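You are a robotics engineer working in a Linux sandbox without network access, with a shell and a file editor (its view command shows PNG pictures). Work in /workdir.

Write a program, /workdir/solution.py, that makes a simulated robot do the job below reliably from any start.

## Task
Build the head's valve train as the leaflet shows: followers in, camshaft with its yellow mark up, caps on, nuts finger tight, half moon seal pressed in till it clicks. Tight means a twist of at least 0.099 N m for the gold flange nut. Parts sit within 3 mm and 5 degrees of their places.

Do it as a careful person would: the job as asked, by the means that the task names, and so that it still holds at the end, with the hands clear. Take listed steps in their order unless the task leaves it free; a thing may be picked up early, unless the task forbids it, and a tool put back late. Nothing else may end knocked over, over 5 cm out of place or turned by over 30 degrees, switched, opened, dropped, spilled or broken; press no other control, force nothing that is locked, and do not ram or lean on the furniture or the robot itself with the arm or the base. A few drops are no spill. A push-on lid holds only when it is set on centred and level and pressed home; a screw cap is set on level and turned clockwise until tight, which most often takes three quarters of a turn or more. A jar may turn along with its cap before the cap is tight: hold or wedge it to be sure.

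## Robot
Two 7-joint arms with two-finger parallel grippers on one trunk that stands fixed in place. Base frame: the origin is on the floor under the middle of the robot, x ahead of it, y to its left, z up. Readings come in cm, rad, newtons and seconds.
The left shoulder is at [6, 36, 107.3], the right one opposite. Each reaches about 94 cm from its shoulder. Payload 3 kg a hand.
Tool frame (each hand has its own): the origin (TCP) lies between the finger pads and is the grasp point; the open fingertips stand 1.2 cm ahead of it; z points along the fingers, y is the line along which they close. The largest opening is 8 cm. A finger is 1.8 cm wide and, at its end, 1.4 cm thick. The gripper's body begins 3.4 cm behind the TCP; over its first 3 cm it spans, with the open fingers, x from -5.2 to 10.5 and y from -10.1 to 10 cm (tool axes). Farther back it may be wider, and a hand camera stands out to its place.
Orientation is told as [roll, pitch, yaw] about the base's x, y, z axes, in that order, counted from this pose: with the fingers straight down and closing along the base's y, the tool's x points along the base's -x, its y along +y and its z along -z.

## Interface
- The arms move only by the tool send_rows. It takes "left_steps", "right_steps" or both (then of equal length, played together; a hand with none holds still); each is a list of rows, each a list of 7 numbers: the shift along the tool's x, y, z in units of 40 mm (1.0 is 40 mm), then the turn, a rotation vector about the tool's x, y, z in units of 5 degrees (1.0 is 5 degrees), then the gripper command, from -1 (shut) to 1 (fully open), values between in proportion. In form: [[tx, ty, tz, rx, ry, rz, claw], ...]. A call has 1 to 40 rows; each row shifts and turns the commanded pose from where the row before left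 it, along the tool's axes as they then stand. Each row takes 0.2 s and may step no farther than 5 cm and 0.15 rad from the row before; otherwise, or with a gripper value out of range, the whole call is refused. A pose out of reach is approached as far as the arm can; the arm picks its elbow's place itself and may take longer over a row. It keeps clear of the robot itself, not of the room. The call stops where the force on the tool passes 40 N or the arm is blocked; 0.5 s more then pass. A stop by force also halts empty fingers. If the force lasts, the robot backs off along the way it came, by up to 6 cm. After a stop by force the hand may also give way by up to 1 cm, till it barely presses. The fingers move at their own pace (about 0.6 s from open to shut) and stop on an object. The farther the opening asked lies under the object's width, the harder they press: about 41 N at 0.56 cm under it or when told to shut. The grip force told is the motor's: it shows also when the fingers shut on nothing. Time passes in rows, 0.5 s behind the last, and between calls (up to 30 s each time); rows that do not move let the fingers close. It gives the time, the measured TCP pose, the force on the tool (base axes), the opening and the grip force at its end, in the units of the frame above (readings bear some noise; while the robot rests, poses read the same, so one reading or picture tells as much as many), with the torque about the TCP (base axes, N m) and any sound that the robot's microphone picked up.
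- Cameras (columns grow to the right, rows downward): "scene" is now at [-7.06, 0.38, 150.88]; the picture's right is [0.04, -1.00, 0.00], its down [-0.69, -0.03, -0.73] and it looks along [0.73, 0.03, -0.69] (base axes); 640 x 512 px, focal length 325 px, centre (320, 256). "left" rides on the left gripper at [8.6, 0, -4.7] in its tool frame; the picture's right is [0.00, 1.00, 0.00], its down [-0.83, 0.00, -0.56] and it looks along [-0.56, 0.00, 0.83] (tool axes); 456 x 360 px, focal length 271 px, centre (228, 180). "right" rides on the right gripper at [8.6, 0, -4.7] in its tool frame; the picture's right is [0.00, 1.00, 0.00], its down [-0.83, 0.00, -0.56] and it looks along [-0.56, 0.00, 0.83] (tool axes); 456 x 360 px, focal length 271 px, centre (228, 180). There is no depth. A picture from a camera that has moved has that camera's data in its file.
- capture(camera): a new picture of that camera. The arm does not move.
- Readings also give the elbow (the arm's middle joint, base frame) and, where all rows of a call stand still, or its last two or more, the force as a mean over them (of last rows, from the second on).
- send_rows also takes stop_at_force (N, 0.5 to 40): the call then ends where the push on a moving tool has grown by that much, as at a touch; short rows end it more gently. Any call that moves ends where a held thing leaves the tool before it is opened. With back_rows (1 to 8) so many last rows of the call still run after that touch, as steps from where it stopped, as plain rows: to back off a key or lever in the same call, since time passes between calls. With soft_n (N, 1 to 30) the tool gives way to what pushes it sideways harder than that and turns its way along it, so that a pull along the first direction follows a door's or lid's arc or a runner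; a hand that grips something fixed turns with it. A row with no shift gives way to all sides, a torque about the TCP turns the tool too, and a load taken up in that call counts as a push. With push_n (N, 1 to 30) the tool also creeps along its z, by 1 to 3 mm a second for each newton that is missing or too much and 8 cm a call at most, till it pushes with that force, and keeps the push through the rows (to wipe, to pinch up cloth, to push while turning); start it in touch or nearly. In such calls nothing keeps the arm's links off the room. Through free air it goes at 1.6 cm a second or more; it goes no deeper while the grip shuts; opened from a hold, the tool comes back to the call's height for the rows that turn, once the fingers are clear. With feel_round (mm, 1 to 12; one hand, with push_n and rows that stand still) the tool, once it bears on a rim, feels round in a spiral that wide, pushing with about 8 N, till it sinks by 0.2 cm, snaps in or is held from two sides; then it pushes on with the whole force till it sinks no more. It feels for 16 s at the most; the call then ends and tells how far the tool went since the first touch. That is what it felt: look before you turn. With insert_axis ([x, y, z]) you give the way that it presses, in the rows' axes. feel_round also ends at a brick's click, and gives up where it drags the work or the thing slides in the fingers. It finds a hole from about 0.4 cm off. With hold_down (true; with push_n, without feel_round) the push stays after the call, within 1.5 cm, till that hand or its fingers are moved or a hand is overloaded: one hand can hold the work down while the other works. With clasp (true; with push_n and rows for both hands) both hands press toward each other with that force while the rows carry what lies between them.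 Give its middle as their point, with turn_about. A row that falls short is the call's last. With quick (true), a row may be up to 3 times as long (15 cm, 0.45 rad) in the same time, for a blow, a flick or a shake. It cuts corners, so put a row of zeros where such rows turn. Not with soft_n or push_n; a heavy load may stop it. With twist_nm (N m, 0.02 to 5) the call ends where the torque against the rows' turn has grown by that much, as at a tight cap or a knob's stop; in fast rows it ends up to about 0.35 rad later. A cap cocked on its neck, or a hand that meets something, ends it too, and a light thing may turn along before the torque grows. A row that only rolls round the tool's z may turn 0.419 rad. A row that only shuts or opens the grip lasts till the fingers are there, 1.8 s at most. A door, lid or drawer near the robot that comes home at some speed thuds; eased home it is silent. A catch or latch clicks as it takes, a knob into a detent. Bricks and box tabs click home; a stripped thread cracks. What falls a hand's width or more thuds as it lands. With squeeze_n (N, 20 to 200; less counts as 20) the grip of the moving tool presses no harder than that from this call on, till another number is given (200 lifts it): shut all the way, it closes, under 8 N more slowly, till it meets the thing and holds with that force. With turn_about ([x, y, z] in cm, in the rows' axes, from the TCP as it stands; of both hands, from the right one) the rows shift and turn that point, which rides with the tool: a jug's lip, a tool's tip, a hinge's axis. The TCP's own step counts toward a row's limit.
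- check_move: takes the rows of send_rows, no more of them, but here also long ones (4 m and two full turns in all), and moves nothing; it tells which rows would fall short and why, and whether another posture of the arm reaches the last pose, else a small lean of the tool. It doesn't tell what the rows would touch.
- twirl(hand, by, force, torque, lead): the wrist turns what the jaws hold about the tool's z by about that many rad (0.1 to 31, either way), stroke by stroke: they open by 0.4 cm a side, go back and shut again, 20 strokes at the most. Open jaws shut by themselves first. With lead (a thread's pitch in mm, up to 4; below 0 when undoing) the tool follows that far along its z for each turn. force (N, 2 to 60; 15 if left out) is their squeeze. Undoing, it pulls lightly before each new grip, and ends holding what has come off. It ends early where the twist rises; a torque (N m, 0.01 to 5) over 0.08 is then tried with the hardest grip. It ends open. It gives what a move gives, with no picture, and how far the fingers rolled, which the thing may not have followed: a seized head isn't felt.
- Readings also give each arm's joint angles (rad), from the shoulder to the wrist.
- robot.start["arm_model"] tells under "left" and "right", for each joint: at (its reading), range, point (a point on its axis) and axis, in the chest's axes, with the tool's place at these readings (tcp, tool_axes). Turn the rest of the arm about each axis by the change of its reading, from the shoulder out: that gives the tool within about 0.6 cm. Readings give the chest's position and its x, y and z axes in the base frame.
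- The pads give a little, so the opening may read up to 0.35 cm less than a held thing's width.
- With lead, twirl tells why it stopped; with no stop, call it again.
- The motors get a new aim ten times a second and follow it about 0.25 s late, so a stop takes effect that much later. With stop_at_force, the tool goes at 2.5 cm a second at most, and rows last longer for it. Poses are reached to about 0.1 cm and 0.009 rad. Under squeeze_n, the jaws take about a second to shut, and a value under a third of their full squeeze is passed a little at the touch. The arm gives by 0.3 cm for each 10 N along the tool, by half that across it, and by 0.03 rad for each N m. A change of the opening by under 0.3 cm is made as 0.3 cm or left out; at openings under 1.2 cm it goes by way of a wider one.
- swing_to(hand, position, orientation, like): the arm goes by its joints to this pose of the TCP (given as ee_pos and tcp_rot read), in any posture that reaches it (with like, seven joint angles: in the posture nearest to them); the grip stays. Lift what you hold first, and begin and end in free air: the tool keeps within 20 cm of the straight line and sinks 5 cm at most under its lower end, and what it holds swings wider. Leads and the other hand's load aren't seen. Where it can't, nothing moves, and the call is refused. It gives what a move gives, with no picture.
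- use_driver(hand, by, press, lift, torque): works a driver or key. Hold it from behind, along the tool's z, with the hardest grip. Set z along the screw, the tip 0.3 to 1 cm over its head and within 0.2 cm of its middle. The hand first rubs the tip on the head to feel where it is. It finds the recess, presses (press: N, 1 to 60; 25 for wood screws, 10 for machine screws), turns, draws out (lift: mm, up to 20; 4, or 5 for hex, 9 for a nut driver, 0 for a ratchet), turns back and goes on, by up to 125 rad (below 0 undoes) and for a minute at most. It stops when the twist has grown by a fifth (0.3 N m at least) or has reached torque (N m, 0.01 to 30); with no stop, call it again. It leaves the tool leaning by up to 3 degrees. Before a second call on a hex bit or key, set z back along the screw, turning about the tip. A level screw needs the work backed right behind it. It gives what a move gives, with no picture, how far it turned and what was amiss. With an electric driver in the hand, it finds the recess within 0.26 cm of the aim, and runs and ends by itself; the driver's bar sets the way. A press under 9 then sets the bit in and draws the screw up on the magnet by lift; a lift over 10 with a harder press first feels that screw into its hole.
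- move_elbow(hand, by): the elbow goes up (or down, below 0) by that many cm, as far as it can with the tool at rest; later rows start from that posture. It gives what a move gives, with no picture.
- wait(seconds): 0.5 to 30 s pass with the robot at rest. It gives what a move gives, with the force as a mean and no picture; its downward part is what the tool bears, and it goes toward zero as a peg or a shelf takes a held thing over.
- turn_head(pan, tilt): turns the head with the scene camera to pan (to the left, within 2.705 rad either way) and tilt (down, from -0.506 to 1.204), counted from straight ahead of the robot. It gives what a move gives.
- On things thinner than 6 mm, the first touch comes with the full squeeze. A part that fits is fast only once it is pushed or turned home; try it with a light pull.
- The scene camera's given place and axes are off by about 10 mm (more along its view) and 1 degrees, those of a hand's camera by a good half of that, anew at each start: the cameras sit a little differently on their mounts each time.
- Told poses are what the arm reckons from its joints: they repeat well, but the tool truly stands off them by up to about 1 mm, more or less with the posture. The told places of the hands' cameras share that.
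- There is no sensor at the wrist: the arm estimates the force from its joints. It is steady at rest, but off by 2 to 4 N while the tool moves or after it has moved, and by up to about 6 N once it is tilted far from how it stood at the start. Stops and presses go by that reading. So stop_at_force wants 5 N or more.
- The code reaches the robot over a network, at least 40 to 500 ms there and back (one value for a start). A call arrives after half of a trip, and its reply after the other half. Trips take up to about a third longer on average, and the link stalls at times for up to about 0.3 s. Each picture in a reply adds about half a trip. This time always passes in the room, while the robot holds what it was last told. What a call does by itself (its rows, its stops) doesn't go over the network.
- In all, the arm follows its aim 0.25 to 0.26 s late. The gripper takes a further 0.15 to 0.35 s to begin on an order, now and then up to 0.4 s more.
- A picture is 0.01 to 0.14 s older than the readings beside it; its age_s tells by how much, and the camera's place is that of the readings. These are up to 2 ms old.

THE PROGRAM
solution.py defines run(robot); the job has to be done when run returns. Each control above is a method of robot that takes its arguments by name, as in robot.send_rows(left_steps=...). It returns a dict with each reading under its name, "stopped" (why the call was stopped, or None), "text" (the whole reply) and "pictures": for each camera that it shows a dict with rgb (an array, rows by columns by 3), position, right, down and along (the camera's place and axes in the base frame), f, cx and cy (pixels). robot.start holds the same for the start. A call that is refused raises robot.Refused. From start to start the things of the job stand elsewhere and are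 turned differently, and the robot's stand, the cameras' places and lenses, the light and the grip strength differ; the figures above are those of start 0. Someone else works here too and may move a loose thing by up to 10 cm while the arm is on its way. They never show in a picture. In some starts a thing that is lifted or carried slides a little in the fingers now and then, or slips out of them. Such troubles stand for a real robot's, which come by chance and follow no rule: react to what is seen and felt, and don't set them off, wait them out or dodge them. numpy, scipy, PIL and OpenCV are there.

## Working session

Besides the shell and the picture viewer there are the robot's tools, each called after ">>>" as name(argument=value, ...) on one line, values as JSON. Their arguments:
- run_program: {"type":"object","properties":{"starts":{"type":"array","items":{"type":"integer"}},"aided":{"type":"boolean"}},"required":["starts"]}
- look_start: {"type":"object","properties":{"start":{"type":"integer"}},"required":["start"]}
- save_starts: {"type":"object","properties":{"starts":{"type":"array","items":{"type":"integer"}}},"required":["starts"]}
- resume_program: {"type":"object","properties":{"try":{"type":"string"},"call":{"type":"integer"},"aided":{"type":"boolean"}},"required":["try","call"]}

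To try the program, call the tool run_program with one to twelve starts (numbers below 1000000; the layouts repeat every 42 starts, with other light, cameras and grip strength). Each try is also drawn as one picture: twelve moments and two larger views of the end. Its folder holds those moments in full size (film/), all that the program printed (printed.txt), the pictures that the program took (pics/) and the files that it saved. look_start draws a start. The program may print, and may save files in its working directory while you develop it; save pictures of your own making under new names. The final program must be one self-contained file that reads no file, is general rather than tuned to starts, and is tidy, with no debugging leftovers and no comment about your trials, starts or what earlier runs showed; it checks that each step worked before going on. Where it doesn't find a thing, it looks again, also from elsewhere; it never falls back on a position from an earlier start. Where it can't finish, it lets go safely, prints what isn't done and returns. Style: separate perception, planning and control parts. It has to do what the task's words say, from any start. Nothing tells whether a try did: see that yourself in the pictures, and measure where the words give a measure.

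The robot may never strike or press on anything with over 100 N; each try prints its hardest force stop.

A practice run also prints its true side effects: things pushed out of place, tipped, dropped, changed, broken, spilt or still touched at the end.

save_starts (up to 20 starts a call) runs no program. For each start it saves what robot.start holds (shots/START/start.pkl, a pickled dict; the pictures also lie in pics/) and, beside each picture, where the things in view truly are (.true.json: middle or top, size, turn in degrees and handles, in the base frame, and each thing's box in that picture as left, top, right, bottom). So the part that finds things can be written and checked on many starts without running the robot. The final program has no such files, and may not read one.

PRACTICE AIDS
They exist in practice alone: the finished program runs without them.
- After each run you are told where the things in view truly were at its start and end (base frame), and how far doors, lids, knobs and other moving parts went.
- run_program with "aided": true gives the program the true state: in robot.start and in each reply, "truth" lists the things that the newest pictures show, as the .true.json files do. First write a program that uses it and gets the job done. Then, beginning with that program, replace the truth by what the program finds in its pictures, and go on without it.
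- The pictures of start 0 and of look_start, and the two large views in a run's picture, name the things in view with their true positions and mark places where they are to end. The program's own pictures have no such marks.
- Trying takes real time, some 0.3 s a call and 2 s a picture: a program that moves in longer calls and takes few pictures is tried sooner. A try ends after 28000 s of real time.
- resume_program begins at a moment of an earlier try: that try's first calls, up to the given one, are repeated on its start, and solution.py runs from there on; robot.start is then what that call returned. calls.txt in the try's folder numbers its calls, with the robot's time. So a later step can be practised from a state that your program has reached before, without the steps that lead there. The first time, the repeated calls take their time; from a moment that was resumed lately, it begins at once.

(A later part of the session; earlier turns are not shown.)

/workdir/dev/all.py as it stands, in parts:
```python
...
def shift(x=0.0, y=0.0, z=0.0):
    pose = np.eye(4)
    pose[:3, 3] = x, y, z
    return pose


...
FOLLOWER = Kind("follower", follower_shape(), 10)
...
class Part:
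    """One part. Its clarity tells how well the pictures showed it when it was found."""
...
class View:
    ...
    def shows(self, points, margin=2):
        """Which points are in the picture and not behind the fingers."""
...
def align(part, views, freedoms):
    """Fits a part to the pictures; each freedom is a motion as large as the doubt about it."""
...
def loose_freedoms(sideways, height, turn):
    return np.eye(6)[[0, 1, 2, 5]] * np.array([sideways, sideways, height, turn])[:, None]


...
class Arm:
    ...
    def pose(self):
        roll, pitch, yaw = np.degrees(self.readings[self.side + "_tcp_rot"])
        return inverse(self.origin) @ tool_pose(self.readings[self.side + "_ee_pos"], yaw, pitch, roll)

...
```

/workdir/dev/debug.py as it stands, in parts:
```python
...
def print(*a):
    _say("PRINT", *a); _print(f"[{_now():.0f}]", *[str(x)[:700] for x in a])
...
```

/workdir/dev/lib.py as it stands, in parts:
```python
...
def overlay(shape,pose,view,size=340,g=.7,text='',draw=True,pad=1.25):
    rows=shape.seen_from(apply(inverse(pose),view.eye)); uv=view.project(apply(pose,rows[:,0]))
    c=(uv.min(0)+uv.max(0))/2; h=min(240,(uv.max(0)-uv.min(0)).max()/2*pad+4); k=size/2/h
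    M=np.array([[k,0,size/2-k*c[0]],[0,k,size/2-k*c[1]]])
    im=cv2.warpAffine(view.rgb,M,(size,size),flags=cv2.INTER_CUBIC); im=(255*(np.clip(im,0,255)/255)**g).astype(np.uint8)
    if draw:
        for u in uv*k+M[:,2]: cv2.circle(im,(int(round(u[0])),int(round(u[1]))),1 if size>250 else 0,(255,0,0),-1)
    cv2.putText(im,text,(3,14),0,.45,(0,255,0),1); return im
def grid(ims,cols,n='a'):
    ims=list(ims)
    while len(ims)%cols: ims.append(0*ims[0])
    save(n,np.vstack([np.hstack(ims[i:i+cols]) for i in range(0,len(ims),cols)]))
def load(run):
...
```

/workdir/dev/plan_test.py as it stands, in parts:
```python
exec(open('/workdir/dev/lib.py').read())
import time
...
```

>>> run_program(starts=[0,5,14,16], aided=true)

```text
start 0: the program ran to its end; ended at 525 s after 273 calls; force stops 0; side effects: none; picture: runs/025_start0/film.png
truly, at the start (base frame, cm): cam follower middle [65.1, 27.5, 74.3], turned -95.0 degrees; cam follower middle [64.6, 21.3, 74.3], turned -95.0 degrees; cam follower middle [71.1, 26.9, 74.3], turned -95.0 degrees; cam follower middle [70.5, 20.8, 74.3], turned -95.0 degrees; cam follower middle [77.1, 26.4, 74.3], turned -95.0 degrees; cam follower middle [76.5, 20.2, 74.3], turned -95.0 degrees; new camshaft middle [64.5, -1.0, 76.2], turned -90.0 degrees; cam cap middle [70.5, -27.6, 73.8], turned -2.0 degrees; cam cap middle [75.1, -27.8, 73.8], turned -2.0 degrees; cam cap middle [79.7, -27.9, 73.8], turned -2.0 degrees; gold flange nut middle [61.4, -22.9, 73.3], turned -92.0 degrees; gold flange nut middle [61.3, -27.4, 73.3], turned -92.0 degrees; gold flange nut middle [61.2, -31.9, 73.3], turned -92.0 degrees; gold flange nut middle [66.0, -23.0, 73.3], turned -92.0 degrees; gold flange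 nut middle [65.9, -27.5, 73.3], turned -92.0 degrees; gold flange nut middle [65.8, -32.0, 73.3], turned -92.0 degrees
truly, at the end (base frame, cm): cam follower middle [79.5, -7.9, 81.0], turned -127.0 degrees; cam follower middle [79.5, -13.3, 81.0], turned -30.0 degrees; cam follower middle [71.1, 26.9, 74.3], turned -95.0 degrees; cam follower middle [79.5, -3.7, 81.0], turned -121.0 degrees; cam follower middle [79.5, 1.7, 81.0], turned 136.0 degrees; cam follower middle [76.5, 20.2, 74.3], turned -95.0 degrees; new camshaft middle [64.5, -1.0, 76.2], turned -90.0 degrees; cam cap middle [70.5, -27.6, 73.8], turned -2.0 degrees; cam cap middle [75.1, -27.8, 73.8], turned -2.0 degrees; cam cap middle [79.7, -27.9, 73.8], turned -2.0 degrees; gold flange nut middle [61.4, -22.9, 73.3], turned -92.0 degrees; gold flange nut middle [61.3, -27.4, 73.3], turned -92.0 degrees; gold flange nut middle [61.2, -31.9, 73.3], turned -92.0 degrees; gold flange nut middle [66.0, -23.0, 73.3], turned -92.0 degrees; gold flange nut middle [65.9, -27.5, 73.3], turned -92.0 degrees; gold flange nut middle [65.8, -32.0, 73.3], turned -92.0 degrees
[286] the follower is not where it was
[298] the follower is not where it was
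[349] the follower is not where it was
[402] the follower is not where it was
[520] stopped: no follower is to be seen
[525] not done: 2 x follower
[525] not done: 1 x camshaft
[525] not done: 3 x cap
[525] not done: 6 x nut
[525] not done: 1 x seal

start 5: the program ran to its end; ended at 493 s after 242 calls; force stops 0; side effects: none; picture: runs/025_start5/film.png
truly, at the start (base frame, cm): cam follower middle [63.3, 25.8, 74.3], turned -81.0 degrees; cam follower middle [64.3, 19.6, 74.3], turned -81.0 degrees; cam follower middle [69.3, 26.7, 74.3], turned -81.0 degrees; cam follower middle [70.2, 20.5, 74.3], turned -81.0 degrees; cam follower middle [75.2, 27.6, 74.3], turned -81.0 degrees; cam follower middle [76.1, 21.5, 74.3], turned -81.0 degrees; new camshaft middle [63.3, -1.3, 76.2], turned -94.0 degrees; cam cap middle [71.9, -27.2, 73.8], turned -4.0 degrees; cam cap middle [76.5, -27.5, 73.8], turned -4.0 degrees; cam cap middle [81.1, -27.8, 73.8], turned -4.0 degrees; gold flange nut middle [63.1, -22.1, 73.3], turned -94.0 degrees; gold flange nut middle [62.8, -26.6, 73.3], turned -94.0 degrees; gold flange nut middle [62.5, -31.1, 73.3], turned -94.0 degrees; gold flange nut middle [67.7, -22.4, 73.3], turned -94.0 degrees; gold flange nut middle [67.4, -26.9, 73.3], turned -94.0 degrees; gold flange nut middle [67.1, -31.4, 73.3], turned -94.0 degrees
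truly, at the end (base frame, cm): cam follower middle [79.5, -3.7, 81.0], turned -20.0 degrees; cam follower middle [79.5, -13.3, 81.0], turned -18.0 degrees; cam follower middle [79.5, 5.9, 81.0], turned -84.0 degrees; cam follower middle [79.5, -7.9, 81.0], turned 176.0 degrees; cam follower middle [79.5, 11.1, 82.3], turned 125.0 degrees; cam follower middle [79.5, 1.7, 81.0], turned -120.0 degrees; new camshaft middle [63.3, -1.3, 76.2], turned -94.0 degrees; cam cap middle [71.9, -27.2, 73.8], turned -4.0 degrees; cam cap middle [76.5, -27.5, 73.8], turned -4.0 degrees; cam cap middle [81.1, -27.8, 73.8], turned -4.0 degrees; gold flange nut middle [63.1, -22.1, 73.3], turned -94.0 degrees; gold flange nut middle [62.8, -26.6, 73.3], turned -94.0 degrees; gold flange nut middle [62.5, -31.1, 73.3], turned -94.0 degrees; gold flange nut middle [67.7, -22.4, 73.3], turned -94.0 degrees; gold flange nut middle [67.4, -26.9, 73.3], turned -94.0 degrees; gold flange nut middle [67.1, -31.4, 73.3], turned -94.0 degrees
[202] the part left the fingers
[326] the follower is not where it was
[348] the part left the fingers
[489] stopped: the follower does not go down into its seat
[493] not done: 1 x follower
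[493] not done: 1 x camshaft
[493] not done: 3 x cap
[493] not done: 6 x nut
[493] not done: 1 x seal

start 14: the program ran to its end; ended at 553 s after 238 calls; force stops 0; side effects: none; picture: runs/025_start14/film.png
truly, at the start (base frame, cm): cam follower middle [72.2, 17.0, 74.3], turned -103.0 degrees; cam follower middle [70.8, 11.0, 74.3], turned -103.0 degrees; cam follower middle [78.0, 15.7, 74.3], turned -103.0 degrees; cam follower middle [76.6, 9.6, 74.3], turned -103.0 degrees; cam follower middle [83.9, 14.3, 74.3], turned -103.0 degrees; cam follower middle [82.5, 8.3, 74.3], turned -103.0 degrees; new camshaft middle [61.7, -12.8, 76.2], turned -91.0 degrees; cam cap middle [71.5, -36.8, 73.8], turned 0.0 degrees; cam cap middle [76.1, -36.8, 73.8], turned 0.0 degrees; cam cap middle [80.7, -36.9, 73.8], turned 0.0 degrees; gold flange nut middle [62.3, -32.2, 73.3], turned -90.0 degrees; gold flange nut middle [62.3, -36.7, 73.3], turned -90.0 degrees; gold flange nut middle [62.2, -41.2, 73.3], turned -90.0 degrees; gold flange nut middle [66.9, -32.3, 73.3], turned -90.0 degrees; gold flange nut middle [66.9, -36.8, 73.3], turned -90.0 degrees; gold flange nut middle [66.8, -41.3, 73.3], turned -90.0 degrees
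truly, at the end (base frame, cm): cam follower middle [79.5, -17.9, 81.0], turned -101.0 degrees; cam follower middle [79.5, -23.3, 81.0], turned 0.0 degrees; cam follower middle [79.5, -13.7, 81.0], turned -45.0 degrees; cam follower middle [79.5, -8.3, 81.0], turned -100.0 degrees; cam follower middle [83.9, 14.3, 74.3], turned -103.0 degrees; cam follower middle [82.5, 8.3, 74.3], turned -103.0 degrees; new camshaft middle [61.7, -12.8, 76.2], turned -91.0 degrees; cam cap middle [71.5, -36.8, 73.8], turned 0.0 degrees; cam cap middle [76.1, -36.8, 73.8], turned 0.0 degrees; cam cap middle [80.7, -36.9, 73.8], turned 0.0 degrees; gold flange nut middle [62.3, -32.2, 73.3], turned -90.0 degrees; gold flange nut middle [62.3, -36.7, 73.3], turned -90.0 degrees; gold flange nut middle [62.2, -41.2, 73.3], turned -90.0 degrees; gold flange nut middle [66.9, -32.3, 73.3], turned -90.0 degrees; gold flange nut middle [66.9, -36.8, 73.3], turned -90.0 degrees; gold flange nut middle [66.8, -41.3, 73.3], turned -90.0 degrees
[414] the follower is not where it was
[436] the follower is not where it was
[500] the follower is not where it was
[547] stopped: no way to bring a follower to its place
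[552] not done: 2 x follower
[552] not done: 1 x camshaft
[552] not done: 3 x cap
[552] not done: 6 x nut
[552] not done: 1 x seal

start 16: the program ran to its end; ended at 90 s after 39 calls; force stops 0; side effects: none; picture: runs/025_start16/film.png
truly, at the start (base frame, cm): cam follower middle [57.7, -10.5, 74.3], turned -78.0 degrees; cam follower middle [59.0, -16.6, 74.3], turned -78.0 degrees; cam follower middle [63.6, -9.3, 74.3], turned -78.0 degrees; cam follower middle [64.9, -15.3, 74.3], turned -78.0 degrees; cam follower middle [69.5, -8.0, 74.3], turned -78.0 degrees; cam follower middle [70.7, -14.1, 74.3], turned -78.0 degrees; new camshaft middle [49.5, -37.4, 76.2], turned -95.0 degrees; cam cap middle [56.5, -61.8, 73.8], turned -1.0 degrees; cam cap middle [61.1, -61.8, 73.8], turned -1.0 degrees; cam cap middle [65.7, -61.9, 73.8], turned -1.0 degrees; gold flange nut middle [47.4, -57.1, 73.3], turned -91.0 degrees; gold flange nut middle [47.3, -61.6, 73.3], turned -91.0 degrees; gold flange nut middle [47.2, -66.1, 73.3], turned -91.0 degrees; gold flange nut middle [52.0, -57.2, 73.3], turned -91.0 degrees; gold flange nut middle [51.9, -61.7, 73.3], turned -91.0 degrees; gold flange nut middle [51.8, -66.2, 73.3], turned -91.0 degrees
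truly, at the end (base frame, cm): cam follower middle [57.7, -10.5, 74.3], turned -78.0 degrees; cam follower middle [59.0, -16.6, 74.3], turned -78.0 degrees; cam follower middle [63.6, -9.3, 74.3], turned -78.0 degrees; cam follower middle [64.9, -15.3, 74.3], turned -78.0 degrees; cam follower middle [69.5, -8.0, 74.3], turned -78.0 degrees; cam follower middle [70.7, -14.1, 74.3], turned -78.0 degrees; new camshaft middle [49.5, -37.4, 76.2], turned -95.0 degrees; cam cap middle [56.5, -61.8, 73.8], turned -1.0 degrees; cam cap middle [61.1, -61.8, 73.8], turned -1.0 degrees; cam cap middle [65.7, -61.9, 73.8], turned -1.0 degrees; gold flange nut middle [47.4, -57.1, 73.3], turned -91.0 degrees; gold flange nut middle [47.3, -61.6, 73.3], turned -91.0 degrees; gold flange nut middle [47.2, -66.1, 73.3], turned -91.0 degrees; gold flange nut middle [52.0, -57.2, 73.3], turned -91.0 degrees; gold flange nut middle [51.9, -61.7, 73.3], turned -91.0 degrees; gold flange nut middle [51.8, -66.2, 73.3], turned -91.0 degrees
[85] stopped: the left arm falls short
[90] not done: 6 x follower
[90] not done: 1 x camshaft
[90] not done: 3 x cap
[90] not done: 6 x nut
[90] not done: 1 x seal
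```

```bash
cd /workdir; sed -n '/\[  26[0-9]/,$p' runs/025_start0/log.txt | grep -v "calib \|seen" | cut -c1-170 | head -90; tail -22 runs/025_start16/log.txt | cut -c1-200
```

```text
[  261.0]    > insert hold(0.43 0.00 2.94 | 180.0 -8.0 180.0) (0.00 -2.65 -3.05 | 90.0 0.0 0.0)
[  266.7]      look 38 right (0.05 -2.72 1.36 | 89.8 -8.0 -0.2) true follower head [ 0.01 -2.81 -0.22] tool [0.31 0.04 1.55] yaw -120.0
[  270.4]      #132 right 7 {'stop_at_force': 6} (0.04 -2.62 0.08 | 90.3 -8.1 0.1) gap 2.89 F [-1.5, 2.2, 2.5] |  
[  273.5]    > push_down follower(0.00 -2.65 -4.35 | 90.0 0.0 0.0) (0.00 -2.65 -4.35 | 0.0 0.0 0.0) right
[  273.5]      look 39 right (0.01 -2.70 4.41 | 90.3 -8.1 0.1) true follower head [ 0.01 -2.71 -3.12] tool [ 1.08 -0.01  7.45] yaw -121.0
[  273.5]      > height_over_seat follower(0.00 -2.65 -4.35 | 90.0 0.0 0.0) (0.00 -2.65 -4.35 | 0.0 0.0 0.0) view39
[  273.5]        likeness follower(0.02 -2.60 -4.47 | 90.0 0.0 0.0) [view39] 0.67
[  273.5]      < height_over_seat -0.121 cpu 0.0
[  273.5]  > fit follower (0.00 2.65 -4.35 | 0.0 0.0 0.0)
[  273.5]    < plan [follower(-2.93 21.27 -11.34 | 7.1 0.0 0.0), Leg[left take(-2.93 21.27 -8.34 | -82.9 -11.0 0.0) leave(0.00 2.65 -0.05 | -90.0 -11.0 0.0) last=True w=3
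[  273.5]    > measure follower(-2.93 21.27 -11.34 | 7.1 0.0 0.0) left (-2.93 21.27 -8.34 | 97.1 11.0 180.0)
[  283.7]      look 40 left (-2.88 21.31 0.75 | -82.7 -10.8 0.1) true follower head [-2.94 21.17 -9.76] tool [ 1.84 -0.1  10.35] yaw -95.0
[  285.5]      look 41 left (-2.88 21.28 -4.81 | -82.7 -10.8 0.1) true follower head [-2.94 21.17 -9.76] tool [ 0.83 -0.08  4.88] yaw -95.0
[  285.5]      likeness follower(-2.92 21.14 -11.16 | 7.1 0.0 0.0) [view40, view41] 0.29
[  285.5]      likeness follower(-2.93 21.15 -11.15 | 14.2 0.0 0.0) [view40, view41] 0.29
[  285.5]      likeness follower(-2.93 21.15 -11.15 | 14.2 0.0 0.0) [view40] 0.58
[  285.5]      likeness follower(-2.93 21.15 -11.15 | 14.2 0.0 0.0) [view41] 0.00
[  285.5]    PRINT the follower is not where it was
[  285.5]    > search follower [-2.88 21.28]
[  285.5]      > survey follower -2.876 21.284
[  290.7]        look 42 left (-8.28 12.21 5.38 | -119.9 41.8 0.4) 
[  290.7]        likeness follower(-2.94 21.26 -11.20 | 7.1 0.0 0.0) [view42] 0.63
[  290.7]        likeness follower(-2.39 27.44 -11.21 | 7.1 0.0 0.0) [view42] 0.58
[  290.7]        likeness follower(-8.37 28.04 -11.29 | 7.1 0.0 0.0) [view42] 0.60
[  290.7]        likeness follower(1.48 12.24 -10.31 | 7.1 0.0 0.0) [view42] 0.27
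[  290.7]    < plan [follower(-2.94 21.26 -11.20 | 7.1 0.0 0.0), Leg[left take(-2.94 21.26 -8.20 | -82.9 -11.0 0.0) leave(0.00 2.65 -0.05 | -90.0 -11.0 0.0) last=True w=3
[  290.7]    > measure follower(-2.94 21.26 -11.20 | 7.1 0.0 0.0) left (-2.94 21.26 -8.20 | 97.1 11.0 180.0)
[  295.8]      look 43 left (-2.94 21.29 0.80 | -82.7 -11.2 -0.0) true follower head [-2.94 21.17 -9.76] tool [ 1.94 -0.02 10.38] yaw -95.0
[  297.6]      look 44 left (-2.95 21.33 -4.76 | -83.2 -11.1 -0.1) true follower head [-2.94 21.17 -9.76] tool [0.8  0.   4.94] yaw -95.0
[  297.6]      likeness follower(-2.93 21.10 -11.19 | 7.1 0.0 0.0) [view43, view44] 0.29
[  297.6]      likeness follower(-2.93 21.10 -11.18 | 7.1 0.0 0.0) [view43, view44] 0.29
[  297.6]      likeness follower(-2.93 21.10 -11.19 | 7.1 0.0 0.0) [view43] 0.58
[  297.6]      likeness follower(-2.93 21.10 -11.19 | 7.1 0.0 0.0) [view44] 0.00
[  297.6]    PRINT the follower is not where it was
[  297.6]    > search follower [-2.95 21.33]
[  297.6]      > survey follower -2.946 21.334
[  302.9]        look 45 left (-8.25 12.05 5.27 | -119.9 42.2 -0.1) 
[  302.9]        likeness follower(-2.91 21.29 -11.23 | 7.1 0.0 0.0) [view45] 0.62
[  302.9]        likeness follower(-8.36 28.05 -11.28 | 7.1 0.0 0.0) [view45] 0.60
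[  302.9]        likeness follower(-2.34 27.56 -11.37 | 7.1 0.0 0.0) [view45] 0.59
[  302.9]        likeness follower(1.54 12.31 -10.53 | 7.1 0.0 0.0) [view45] 0.27
[  302.9]      > survey follower -7 23
[  306.1]        look 46 left (-12.32 13.75 5.24 | -119.9 42.2 -0.1) 
[  306.1]        likeness follower(-8.37 28.02 -11.23 | 0.0 0.0 0.0) [view46] 0.56
[  306.1]        likeness follower(-2.30 27.54 -11.37 | 0.0 0.0 0.0) [view46] 0.65
[  306.1]        likeness follower(-2.89 21.29 -11.31 | 7.1 0.0 0.0) [view46] 0.62
[  306.1]        likeness follower(3.06 11.51 -11.37 | 7.1 0.0 0.0) [view46] 0.27
[  306.1]      > survey follower 3 26
[  308.5]        look 47 left (-2.33 16.83 5.22 | -120.2 41.7 0.1) 
[  308.5]        likeness follower(-8.42 28.03 -11.36 | 0.0 0.0 0.0) [view47] 0.68
[  308.5]        likeness follower(-2.38 27.44 -11.23 | 7.1 0.0 0.0) [view47] 0.63
[  308.5]        likeness follower(-2.96 21.29 -11.41 | 0.0 0.0 0.0) [view47] 0.63
[  308.5]      > survey follower -16 20
[  311.4]        look 48 left (-21.27 10.78 5.33 | -120.2 41.8 0.1) 
[  311.4]        likeness follower(-2.62 21.41 -11.58 | 7.1 0.0 0.0) [view48] 0.67
[  311.4]        likeness follower(-8.18 28.24 -11.53 | 0.0 0.0 0.0) [view48] 0.67
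[  311.4]      > survey follower -16 9
[  313.8]        look 49 left (-21.29 -0.20 5.15 | -119.9 42.3 0.1) 
[  313.8]      > survey follower -15 -1
[  316.1]        look 50 left (-20.23 -10.24 5.23 | -119.8 42.1 0.0) 
[  316.1]      > survey follower -16 -12
[  318.8]        look 51 left (-25.24 -17.30 5.29 | -149.6 42.1 0.2) 
[  318.8]      > survey follower -4 -26
[  321.3]        look 52 left (-14.61 -25.96 5.31 | 179.8 41.9 0.1) 
[  321.3]      > survey follower 5 -26
[  323.8]        look 53 left (-4.13 -20.70 5.27 | 150.2 41.9 0.3) 
[  323.8]      > survey follower -14 -26
[  326.5]        look 54 left (-23.12 -20.75 5.26 | 149.9 42.1 -0.1) 
[  326.5]      > survey follower -8 -38
[  329.0]        look 55 left (-17.18 -32.69 5.22 | 150.0 42.0 -0.1) 
[  329.0]      > survey follower 4 -38
[  339.3]        look 56 right (-1.31 -28.81 5.19 | 120.2 41.8 0.2) 
[  339.3]    < plan [follower(-8.18 28.24 -11.53 | 0.0 0.0 0.0), Leg[left take(-8.18 28.24 -8.53 | 10.0 -11.0 0.0) leave(0.00 2.65 -0.05 | -90.0 -11.0 0.0) last=True w=3.
[  339.3]    > measure follower(-8.18 28.24 -11.53 | 0.0 0.0 0.0) left (-8.18 28.24 -8.53 | -170.0 11.0 -180.0)
[  346.9]      look 57 left (-8.18 28.22 0.43 | 10.2 -11.0 0.0) true follower head [-8.32 27.88 -9.76] tool [ 2.14 -0.31  9.96] yaw -95.0
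[  348.7]      look 58 left (-8.13 28.26 -5.03 | 10.1 -11.0 0.0) true follower head [-8.32 27.88 -9.76] tool [ 1.15 -0.34  4.59] yaw -95.0
[  348.7]      likeness follower(-8.23 27.90 -11.15 | 0.0 0.0 0.0) [view57, view58] 0.31
[  348.7]      likeness follower(-8.20 27.90 -11.17 | 7.1 0.0 0.0) [view57, view58] 0.30
[  348.7]      likeness follower(-8.23 27.90 -11.15 | 0.0 0.0 0.0) [view57] 0.61
[  348.7]      likeness follower(-8.23 27.90 -11.15 | 0.0 0.0 0.0) [view58] 0.00
[  348.7]    PRINT the follower is not where it was
[  348.7]    > search follower [-8.13 28.26]
[  348.7]      > survey follower -8.132 28.264
[  356.8]        look 59 left (-8.11 17.61 5.24 | -90.0 41.8 -0.1) 
[  356.8]        likeness follower(-8.38 28.00 -11.29 | 7.1 0.0 0.0) [view59] 0.63
[  356.8]        likeness follower(-2.97 21.26 -11.13 | 7.1 0.0 0.0) [view59] 0.64
[  356.8]        likeness follower(-2.38 27.44 -11.23 | 0.0 0.0 0.0) [view59] 0.62
[  356.8]      > survey follower -7 23
[  358.9]        look 60 left (-7.00 12.38 5.30 | -90.0 42.1 0.0) 
[  358.9]        likeness follower(-2.36 27.41 -11.21 | 0.0 0.0 0.0) [view60] 0.58
[   49.3]    calib 5 [8, 7, 8, 6, 8] head (0.13 -0.49 -0.81 | -0.0 0.0 0.0) mount (0.27 -0.23 0.65 | 0.1 0.2 -0.3) misfit 0.082
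[   52.0]    look 8 right (1.33 -1.60 16.19 | -49.5 15.1 0.2) 
[   52.0]    calib 6 [8, 7, 8, 6, 8, 6] head (0.12 -0.48 -0.81 | 0.0 0.0 0.0) mount (0.28 -0.23 0.65 | 0.0 0.2 -0.3) misfit 0.077
[   56.5]    #23 right 3 {'squeeze_n': 20} (1.34 -1.60 16.18 | -49.4 15.1 0.2) gap 0.0 F [-0.3, 0.1, -0.1] |  
[   59.8]    > press (-5.73 -13.48 0.39 | -180.0 0.0 -180.0) [0.900, -0.900] 6
[   64.3]      #26 right 20 {'stop_at_force': 6} (-5.73 -13.48 0.46 | -0.0 -0.0 0.0) gap 0.0 F [-0.4, 0.9, -0.4] | row 14 (right hand): TOUCH; the commanded pose now lies on the row's line, as far alo
[   65.5]    < press [0.075, time: 64.3 left_ee_p] cpu 0.0
[   65.5]    calib 6 [8, 7, 8, 6, 8, 6] head (0.12 -0.48 -0.74 | 0.1 0.0 0.0) mount (0.28 -0.21 0.59 | -0.0 0.2 -0.3) misfit 0.081
[   65.5]  > calibrate left
[   76.6]    look 9 left (-6.24 7.62 8.74 | 129.1 45.0 -0.4) 
[   76.6]    calib 1 [7] head (0.50 -0.61 -1.71 | 0.3 0.0 0.0) mount (-0.00 0.01 -0.03 | -0.1 0.5 0.3) misfit 0.095
[   78.9]    look 10 left (-7.96 2.31 14.29 | 164.5 35.0 0.2) 
[   78.9]    calib 2 [7, 8] head (0.01 -0.53 -1.64 | 0.5 0.0 0.0) mount (0.38 0.38 -0.16 | -0.2 0.4 0.3) misfit 0.082
[   81.8]    look 11 left (-9.27 5.27 13.82 | -150.7 35.0 14.7) 
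[   81.8]    calib 3 [7, 8, 7] head (0.09 -0.34 -1.08 | 0.6 0.0 0.0) mount (0.23 0.38 -0.69 | -0.3 0.3 0.3) misfit 0.083
[   84.6]  PRINT stopped: the left arm falls short
[   90.4]  PRINT not done: 6 x follower
[   90.4]  PRINT not done: 1 x camshaft
[   90.4]  PRINT not done: 3 x cap
[   90.4]  PRINT not done: 6 x nut
[   90.4]  PRINT not done: 1 x seal
[   90.4]  END cpu 5.43312014
```

```bash
cd /workdir; for s in 5 14; do echo == $s; grep -n "PRINT" runs/025_start$s/log.txt | head -5; done; awk '$2+0>=193 && $2+0<=235 || $2+0>=322 && $2+0<=327 || $2+0>=343 && $2+0<=372 || $2+0>=455' runs/025_start5/log.txt | grep -v "calib \|seen\|< grasp" | cut -c1-210 | head -100
```

```text
== 5
141:[  201.7]    PRINT the part left the fingers
230:[  326.1]    PRINT the follower is not where it was
254:[  347.5]    PRINT the part left the fingers
360:[  489.0]  PRINT stopped: the follower does not go down into its seat
361:[  493.3]  PRINT not done: 1 x follower
== 14
252:[  414.4]    PRINT the follower is not where it was
267:[  435.9]    PRINT the follower is not where it was
310:[  499.8]    PRINT the follower is not where it was
343:[  547.0]  PRINT stopped: no way to bring a follower to its place
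344:[  552.5]  PRINT not done: 2 x follower
[  195.9]      #90 right 5 {'stop_at_force': 9} (-15.22 20.79 -8.09 | -149.8 7.9 0.0) gap 4.29 F [0.0, 0.6, -1.0] |  
[  197.6]      #91 right 3 {'squeeze_n': 60} (-15.20 20.83 -8.12 | -149.7 7.6 0.4) gap 2.9 F [0.1, -0.5, -0.8] |  
[  197.6]    look 28 right (-15.20 20.83 -8.12 | -149.7 7.6 0.4) true follower head [-15.17  20.85  -9.74] tool [-0.18 -0.01  1.61] yaw -78.0
[  199.6]    > insert hold(-0.46 0.00 2.99 | 180.0 8.0 180.0) (0.00 -6.85 -3.05 | 100.0 0.0 0.0)
[  201.7]      #94 right 31 {} (-15.26 20.79 4.68 | -149.8 7.8 0.4) gap 0.0 F [0.8, -0.5, -1.0] | row 7 (right hand): the held thing left the tool; the commanded pose is now the measured one 
[  201.7]    PRINT the part left the fingers
[  201.7]    > search follower [-15.26  20.79]
[  201.7]      > survey follower -15.256 20.791
[  203.9]        look 29 right (-24.46 15.44 5.28 | -149.9 41.9 0.1) 
[  203.9]        likeness follower(-10.05 27.78 -11.50 | 0.0 0.0 0.0) [view29] 0.63
[  203.9]        likeness follower(-15.27 20.74 -11.22 | 0.0 0.0 0.0) [view29] 0.60
[  203.9]        likeness follower(-3.15 22.47 -11.47 | 7.1 0.0 0.0) [view29] 0.55
[  203.9]        likeness follower(-16.13 26.78 -11.25 | 0.0 0.0 0.0) [view29] 0.54
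[  203.9]    < plan [follower(-15.27 20.74 -11.22 | 0.0 0.0 0.0), Leg[right take(-15.27 20.74 -8.26 | -150.0 8.0 0.0) leave(0.00 -6.85 -0.09 | 100.0 8.0 0.0) last=True w=3.0 cost=1.24]] cpu 0.2
[  203.9]    > measure follower(-15.27 20.74 -11.22 | 0.0 0.0 0.0) right (-15.27 20.74 -8.26 | 30.0 -8.0 180.0)
[  207.1]      look 30 right (-15.29 20.77 0.71 | -149.9 7.8 0.0) true follower head [-15.27  20.85  -9.74] tool [-1.36 -0.06 10.36] yaw -74.0
[  208.9]      look 31 right (-15.29 20.77 -4.76 | -149.9 7.8 0.0) true follower head [-15.27  20.85  -9.74] tool [-0.62 -0.06  4.94] yaw -74.0
[  208.9]      likeness follower(-15.28 20.77 -11.14 | 0.0 0.0 0.0) [view30, view31] 0.56
[  208.9]      likeness follower(-15.26 20.78 -11.12 | 7.1 0.0 0.0) [view30, view31] 0.55
[  208.9]      likeness follower(-15.28 20.77 -11.14 | 0.0 0.0 0.0) [view30] 0.55
[  208.9]      likeness follower(-15.28 20.77 -11.14 | 0.0 0.0 0.0) [view31] 0.56
[  208.9]    < plan [follower(-15.28 20.77 -11.14 | 0.0 0.0 0.0), Leg[right take(-15.28 20.77 -8.17 | -150.0 8.0 0.0) leave(0.00 -6.85 -0.09 | 100.0 8.0 0.0) last=True w=3.0 cost=1.23]] cpu 0.1
[  208.9]    > grasp 
[  214.0]      #103 right 5 {'stop_at_force': 9} (-15.29 20.81 -8.18 | -150.0 7.8 0.0) gap 4.29 F [-1.1, -1.3, -0.8] |  
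[  215.9]      #104 right 3 {'squeeze_n': 60} (-15.28 20.82 -8.16 | -150.0 7.8 0.0) gap 2.9 F [-1.2, -1.2, -0.7] |  
[  215.9]    look 32 right (-15.28 20.82 -8.16 | -150.0 7.8 0.0) true follower head [-15.27  20.85  -9.74] tool [-0.19 -0.02  1.57] yaw -74.0
[  217.9]    > insert hold(-0.44 0.00 2.95 | 180.0 8.0 180.0) (0.00 -6.85 -3.05 | 100.0 0.0 0.0)
[  224.8]      look 33 right (-0.04 -6.86 1.42 | 100.1 8.1 -0.2) true follower head [-0.07 -6.85 -0.14] tool [-0.23  0.03  1.54] yaw 176.0
[  228.6]      #110 right 7 {'stop_at_force': 6} (-0.00 -6.85 -0.07 | 99.7 8.0 -0.2) gap 2.9 F [0.7, 0.6, -1.3] |  
[  231.6]    > push_down follower(0.00 -6.85 -4.35 | 100.0 0.0 0.0) (0.00 -6.85 -4.35 | 0.0 0.0 0.0) right
[  231.6]      look 34 right (-0.01 -6.91 4.46 | 99.7 7.9 0.1) true follower head [ 0.03 -6.85 -3.04] tool [-1.08 -0.06  7.42] yaw 176.0
[  231.6]      > height_over_seat follower(0.00 -6.85 -4.35 | 100.0 0.0 0.0) (0.00 -6.85 -4.35 | 0.0 0.0 0.0) view34
[  231.6]        likeness follower(-0.01 -6.79 -4.46 | 99.4 0.0 0.0) [view34] 0.61
[  231.6]      < height_over_seat -0.106 cpu 0.0
[  231.6]  > fit follower (0.00 -2.65 -4.35 | 0.0 0.0 0.0)
[  231.6]    < plan [follower(-16.13 26.78 -11.25 | 0.0 0.0 0.0), Leg[left take(-16.13 26.78 -8.40 | -60.0 -0.0 0.0) leave(-15.28 20.77 -8.29 | -60.0 -0.0 0.0) last=False w=3.0 cost=0.78]] cpu 4.1
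[  231.6]    > measure follower(-16.13 26.78 -11.25 | 0.0 0.0 0.0) left (-16.13 26.78 -8.40 | 120.0 0.0 180.0)
[  324.3]      look 44 left (-3.17 22.65 0.40 | -52.5 -8.0 -0.1) true follower head [-3.59 22.37 -9.74] tool [ 1.45 -0.48 10.04] yaw -84.0
[  326.1]      look 45 left (-3.19 22.57 -5.09 | -52.5 -8.0 -0.1) true follower head [-3.59 22.37 -9.74] tool [ 0.73 -0.43  4.59] yaw -84.0
[  326.1]      likeness follower(-3.50 22.25 -11.23 | 7.1 0.0 0.0) [view44, view45] 0.29
[  326.1]      likeness follower(-3.50 22.26 -11.22 | 14.2 0.0 0.0) [view44, view45] 0.29
[  326.1]      likeness follower(-3.50 22.26 -11.22 | 14.2 0.0 0.0) [view44] 0.58
[  326.1]      likeness follower(-3.50 22.26 -11.22 | 14.2 0.0 0.0) [view45] 0.00
[  326.1]    PRINT the follower is not where it was
[  326.1]    > search follower [-3.19 22.57]
[  326.1]      > survey follower -3.191 22.573
[  344.0]      #163 left 5 {'stop_at_force': 9} (-3.52 22.28 -8.16 | -52.9 -8.0 -0.0) gap 4.26 F [1.9, 1.8, -0.9] |  
[  345.7]      #164 left 3 {'squeeze_n': 60} (-3.52 22.29 -8.17 | -52.9 -8.0 -0.0) gap 2.9 F [1.7, 1.5, -0.6] |  
[  345.7]    look 49 left (-3.52 22.29 -8.17 | -52.9 -8.0 -0.0) true follower head [-3.59 22.37 -9.74] tool [ 0.32 -0.01  1.54] yaw -84.0
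[  347.5]    #166 left 5 {} (-3.51 22.32 -6.57 | -52.9 -8.0 -0.0) gap 0.0 F [3.1, 1.0, -0.7] | row 5 (left hand): the held thing left the tool; the commanded pose is now the measured one 
[  347.5]    PRINT the part left the fingers
[  347.5]    > search follower [-3.51 22.32]
[  347.5]      > survey follower -3.512 22.324
[  352.2]        look 50 left (-8.84 13.07 5.29 | -120.3 42.0 -0.1) 
[  352.2]        likeness follower(-10.27 28.01 -11.34 | 0.0 0.0 0.0) [view50] 0.61
[  352.2]        likeness follower(-3.62 22.41 -11.23 | 0.0 0.0 0.0) [view50] 0.62
[  352.2]        likeness follower(-4.25 28.60 -11.23 | 0.0 0.0 0.0) [view50] 0.54
[  352.2]        likeness follower(1.95 11.80 -10.69 | 7.1 0.0 0.0) [view50] 0.26
[  352.2]    < plan [follower(-3.62 22.41 -11.23 | 0.0 0.0 0.0), Leg[left take(-3.62 22.41 -8.26 | -60.0 -8.0 -0.0) leave(0.00 2.65 -0.09 | -90.0 -8.0 0.0) last=True w=3.0 cost=1.02]] cpu 0.1
[  352.2]    > measure follower(-3.62 22.41 -11.23 | 0.0 0.0 0.0) left (-3.62 22.41 -8.26 | 120.0 8.0 180.0)
[  356.9]      look 51 left (-3.62 22.43 0.71 | -60.1 -8.0 0.2) true follower head [-3.59 22.37 -9.74] tool [ 1.38 -0.05 10.36] yaw -82.0
[  358.8]      look 52 left (-3.63 22.46 -4.83 | -59.9 -8.3 -0.2) true follower head [-3.59 22.37 -9.74] tool [0.61 0.   4.87] yaw -82.0
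[  358.8]      likeness follower(-3.55 22.28 -11.19 | 0.0 0.0 0.0) [view51, view52] 0.29
[  358.8]      likeness follower(-3.54 22.26 -11.21 | 7.1 0.0 0.0) [view51, view52] 0.55
[  358.8]      likeness follower(-3.54 22.26 -11.21 | 7.1 0.0 0.0) [view51] 0.59
[  358.8]      likeness follower(-3.54 22.26 -11.21 | 7.1 0.0 0.0) [view52] 0.51
[  358.8]    < plan [follower(-3.54 22.26 -11.21 | 7.1 0.0 0.0), Leg[left take(-3.54 22.26 -8.24 | -52.9 -8.0 0.0) leave(0.00 2.65 -0.09 | -90.0 -8.0 0.0) last=True w=3.0 cost=1.01]] cpu 0.0
[  358.8]    > grasp 
[  363.7]      #175 left 5 {'stop_at_force': 9} (-3.54 22.25 -8.20 | -52.8 -8.1 -0.1) gap 4.29 F [1.4, 1.2, 1.8] |  
[  365.4]      #176 left 3 {'squeeze_n': 60} (-3.54 22.30 -8.20 | -52.9 -7.7 0.2) gap 2.9 F [0.9, 1.6, 0.8] |  
[  365.4]    look 53 left (-3.54 22.30 -8.20 | -52.9 -7.7 0.2) true follower head [-3.69 22.47 -9.74] tool [ 0.43 -0.02  1.5 ] yaw -82.0
[  367.4]    > insert hold(0.39 0.00 2.99 | 180.0 -8.0 180.0) (-0.00 2.65 -3.05 | -90.0 0.0 0.0)
[  458.6]        #225 left 34 {'stop_at_force': 12} (0.10 12.25 1.01 | 0.2 -0.1 0.2) gap 0.0 F [1.1, -0.1, 0.8] | row 22 (left hand): TOUCH; the commanded pose now lies on the row's line, as far along as the to
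[  459.9]      < press [-0.358, time: 458.6 left_ee_] cpu 0.0
[  461.6]      look 66 left (-0.10 12.11 6.32 | 0.2 -0.0 -0.3) true follower head [ 0.07 12.06 -1.74] tool [-0.17 -0.01  8.06] yaw 126.0
[  461.6]      > height_over_seat follower(0.00 12.15 -4.35 | -90.0 0.0 0.0) (0.00 12.15 -4.35 | 0.0 0.0 0.0) view66
[  461.6]        likeness follower(0.07 12.01 -3.06 | -90.7 0.0 0.0) [view66] 0.27
[  461.6]      < height_over_seat 1.295 cpu 0.0
[  465.0]      #229 left 3 {'squeeze_n': 20} (-0.10 12.11 6.31 | 0.2 -0.0 -0.3) gap 0.0 F [0.9, 1.8, -0.5] |  
[  466.9]      > press (-0.00 12.15 0.74 | 180.0 0.0 180.0) [1, -1.595] 12
[  472.5]        #232 left 28 {'stop_at_force': 12} (0.02 12.09 0.98 | 0.2 -0.3 0.3) gap 0.0 F [1.3, 2.3, 2.0] | row 18 (left hand): TOUCH; the commanded pose now lies on the row's line, as far along as the too
[  473.8]      < press [0.237, time: 472.5 left_ee_] cpu 0.0
[  475.5]      look 67 left (-0.04 12.21 5.76 | -0.2 0.2 -0.2) true follower head [ 0.07 12.06 -1.74] tool [-0.14 -0.13  7.5 ] yaw 126.0
[  475.5]      > height_over_seat follower(0.00 12.15 -4.35 | -90.0 0.0 0.0) (0.00 12.15 -4.35 | 0.0 0.0 0.0) view67
[  475.5]        likeness follower(0.01 12.01 -3.02 | -90.5 0.0 0.0) [view67] 0.27
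[  475.5]      < height_over_seat 1.326 cpu 0.0
[  478.9]      #236 left 3 {'squeeze_n': 20} (-0.05 12.20 5.73 | -0.2 0.2 -0.2) gap 0.0 F [0.3, 2.1, 1.2] |  
[  480.8]      > press (-0.00 12.15 0.78 | 180.0 0.0 180.0) [1, -1.626] 12
[  486.0]        #239 left 28 {'stop_at_force': 12} (0.06 12.17 1.01 | 0.2 0.1 -0.1) gap 0.0 F [0.8, 1.8, 1.3] | row 16 (left hand): TOUCH; the commanded pose now lies on the row's line, as far along as the too
[  487.3]      < press [0.236, time: 486.0 left_ee_] cpu 0.0
[  489.0]  PRINT stopped: the follower does not go down into its seat
[  493.3]  PRINT not done: 1 x follower
[  493.3]  PRINT not done: 1 x camshaft
[  493.3]  PRINT not done: 3 x cap
[  493.3]  PRINT not done: 6 x nut
[  493.3]  PRINT not done: 1 x seal
[  493.3]  END cpu 36.125025261
```

```bash
cd /workdir; cat > dev/show.py <<'E'
exec(open('/workdir/dev/lib.py').read())
ims=[]; L=None
for a in sys.argv[1:]:
    if '_' in a: L=load(a)
    else:
        v=L['V'][int(a)]; im=(255*(v.rgb/255)**.7).astype(np.uint8); cv2.putText(im,a,(3,14),0,.5,(0,255,0),1); ims.append(im)
grid(ims,min(3,len(ims)))
E
python dev/show.py 025_start0 40 41 58
```

```text
(no output)
```

View /workdir/view/a.png

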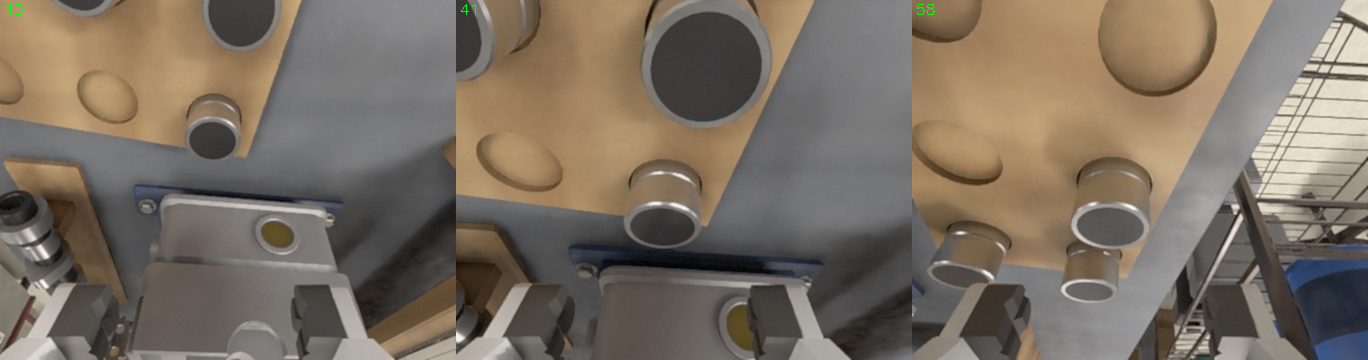

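```bash
cd /workdir; awk '$2+0>=425 && $2+0<=459' runs/025_start5/log.txt | grep -v "calib \|< grasp\|likeness" | cut -c1-250; python dev/show.py 025_start5 63 64 65 66 67
```

```text
[  425.3]      #211 left 3 {'squeeze_n': 60} (-4.09 28.65 -8.30 | 59.9 -5.0 0.1) gap 2.87 F [1.7, 1.8, -0.3] |  
[  425.3]    look 63 left (-4.09 28.65 -8.30 | 59.9 -5.0 0.1) true follower head [-4.17 28.48 -9.74] tool [ 0.31 -0.02  1.42] yaw -84.0
[  425.3]    < seen [(0.21 -0.01 2.85 | 180.0 -4.6 180.0), 0.451] cpu 0.0
[  427.3]    > insert hold(0.23 0.00 2.92 | 180.0 -5.0 180.0) (0.00 12.15 -3.05 | -90.0 0.0 0.0)
[  437.1]      look 64 left (0.05 12.16 1.44 | -89.7 -4.9 0.2) true follower head [ 0.07 12.26  0.06] tool [0.22 0.02 1.37] yaw 126.0
[  437.1]      < seen [(0.20 -0.01 2.84 | 180.0 -4.0 180.0), 0.514] cpu 0.0
[  437.1]      < seen [(0.20 -0.01 2.84 | 180.0 -4.2 180.0), 0.519] cpu 0.0
[  440.8]      #218 left 7 {'stop_at_force': 6} (0.07 12.19 -0.04 | -90.2 -5.0 0.2) gap 2.87 F [1.2, -1.0, 2.3] |  
[  444.3]    > push_down follower(0.00 12.15 -4.35 | -90.0 0.0 0.0) (0.00 12.15 -4.35 | 0.0 0.0 0.0) left
[  444.3]      look 65 left (0.03 12.18 4.40 | -90.2 -5.0 0.2) true follower head [ 0.07 12.06 -1.74] tool [0.41 0.02 6.13] yaw 126.0
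[  444.3]      > height_over_seat follower(0.00 12.15 -4.35 | -90.0 0.0 0.0) (0.00 12.15 -4.35 | 0.0 0.0 0.0) view65
[  444.3]      < height_over_seat 1.920 cpu 0.0
[  447.4]      #222 left 3 {'squeeze_n': 20} (0.03 12.18 4.39 | -90.2 -5.0 0.2) gap 0.09 F [1.3, 2.0, -0.5] |  
[  452.1]      > press (-0.00 12.15 1.37 | 180.0 0.0 180.0) [1, -2.220] 12
[  458.6]        #225 left 34 {'stop_at_force': 12} (0.10 12.25 1.01 | 0.2 -0.1 0.2) gap 0.0 F [1.1, -0.1, 0.8] | row 22 (left hand): TOUCH; the commanded pose now lies on the row's line, as far along as the tool got 
```

View /workdir/view/a.png

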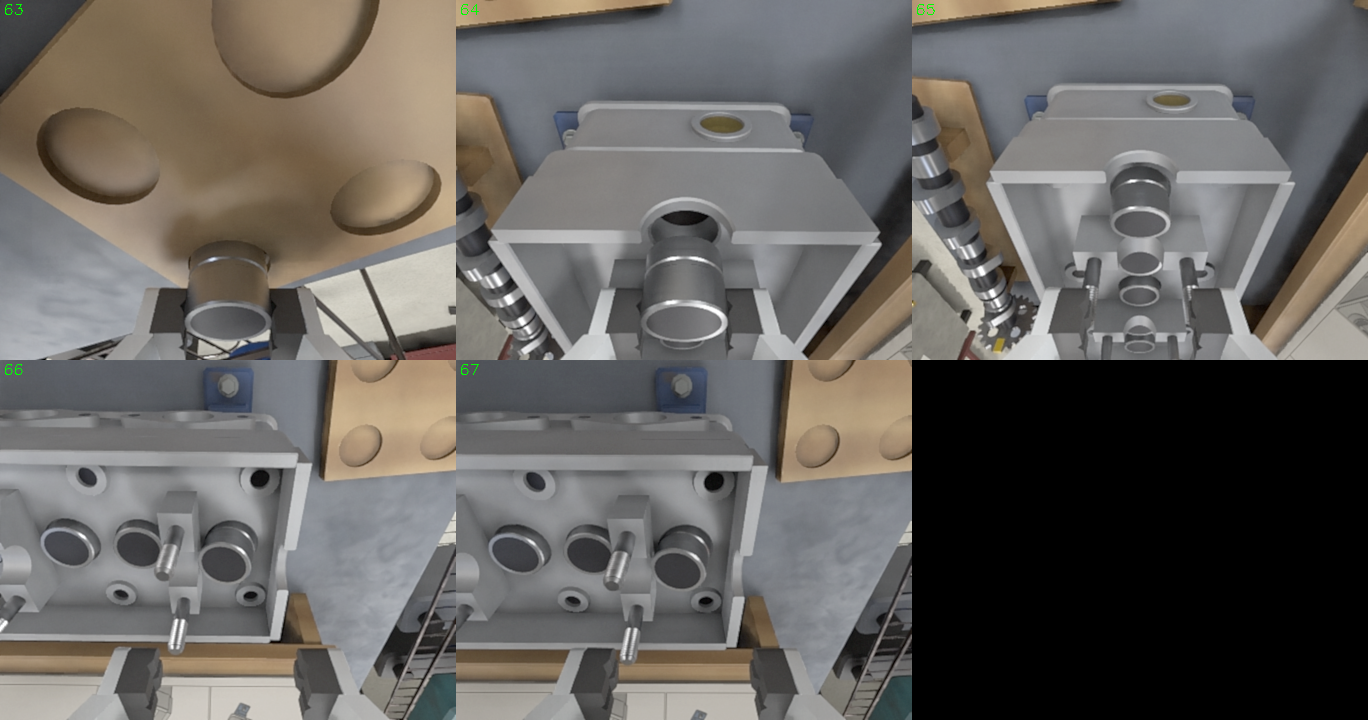

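```bash
cd /workdir; cat > /tmp/t2.py <<'E'
exec(open('/workdir/dev/lib.py').read())
L=load('025_start5')
for i in (64,65,66,67):
    r=L['views'][i]; print([ (t['centre'],t['tilt'],t['size']) for t in r['truth'] if t['name']=='cam follower' and t['centre'][1]>10 and t['centre'][2]>80])
L=load('025_start0')
ims=[]
for i,c in ((41,(-8.92,21.78)),(41,(-2.94,21.17)),(41,(-2.35,27.38)),(58,(-8.32,27.88)),(40,(-2.94,21.17)),(19,(-14.9,22.3))):
    v=L['V'][i]; p=Part(FOLLOWER,shift(*c,-11.06))
    if not v.shows(p.centre): continue
    p=align(p,[v],loose_freedoms(.2,.02,1)[:3]); print(p.pose[:3,3])
    ims+=[overlay(p.shape,p.pose,v,340,draw=d,text=str(i)) for d in (True,False)]
grid(ims[:8],4)
E
python /tmp/t2.py
```

```text
[([79.5, 11.3, 84.1], 0, [3.0, 3.0, 2.6])]
[([79.5, 11.1, 82.3], 11, [3.0, 3.0, 2.6])]
[([79.5, 11.1, 82.3], 11, [3.0, 3.0, 2.6])]
[([79.5, 11.1, 82.3], 11, [3.0, 3.0, 2.6])]
[ -9.267  21.516 -11.032]
[ -2.925  21.241 -11.079]
[ -2.374  27.34  -11.083]
[ -8.337  27.89  -11.066]
[ -2.917  21.213 -11.073]
[-15.173  22.336 -11.087]
```

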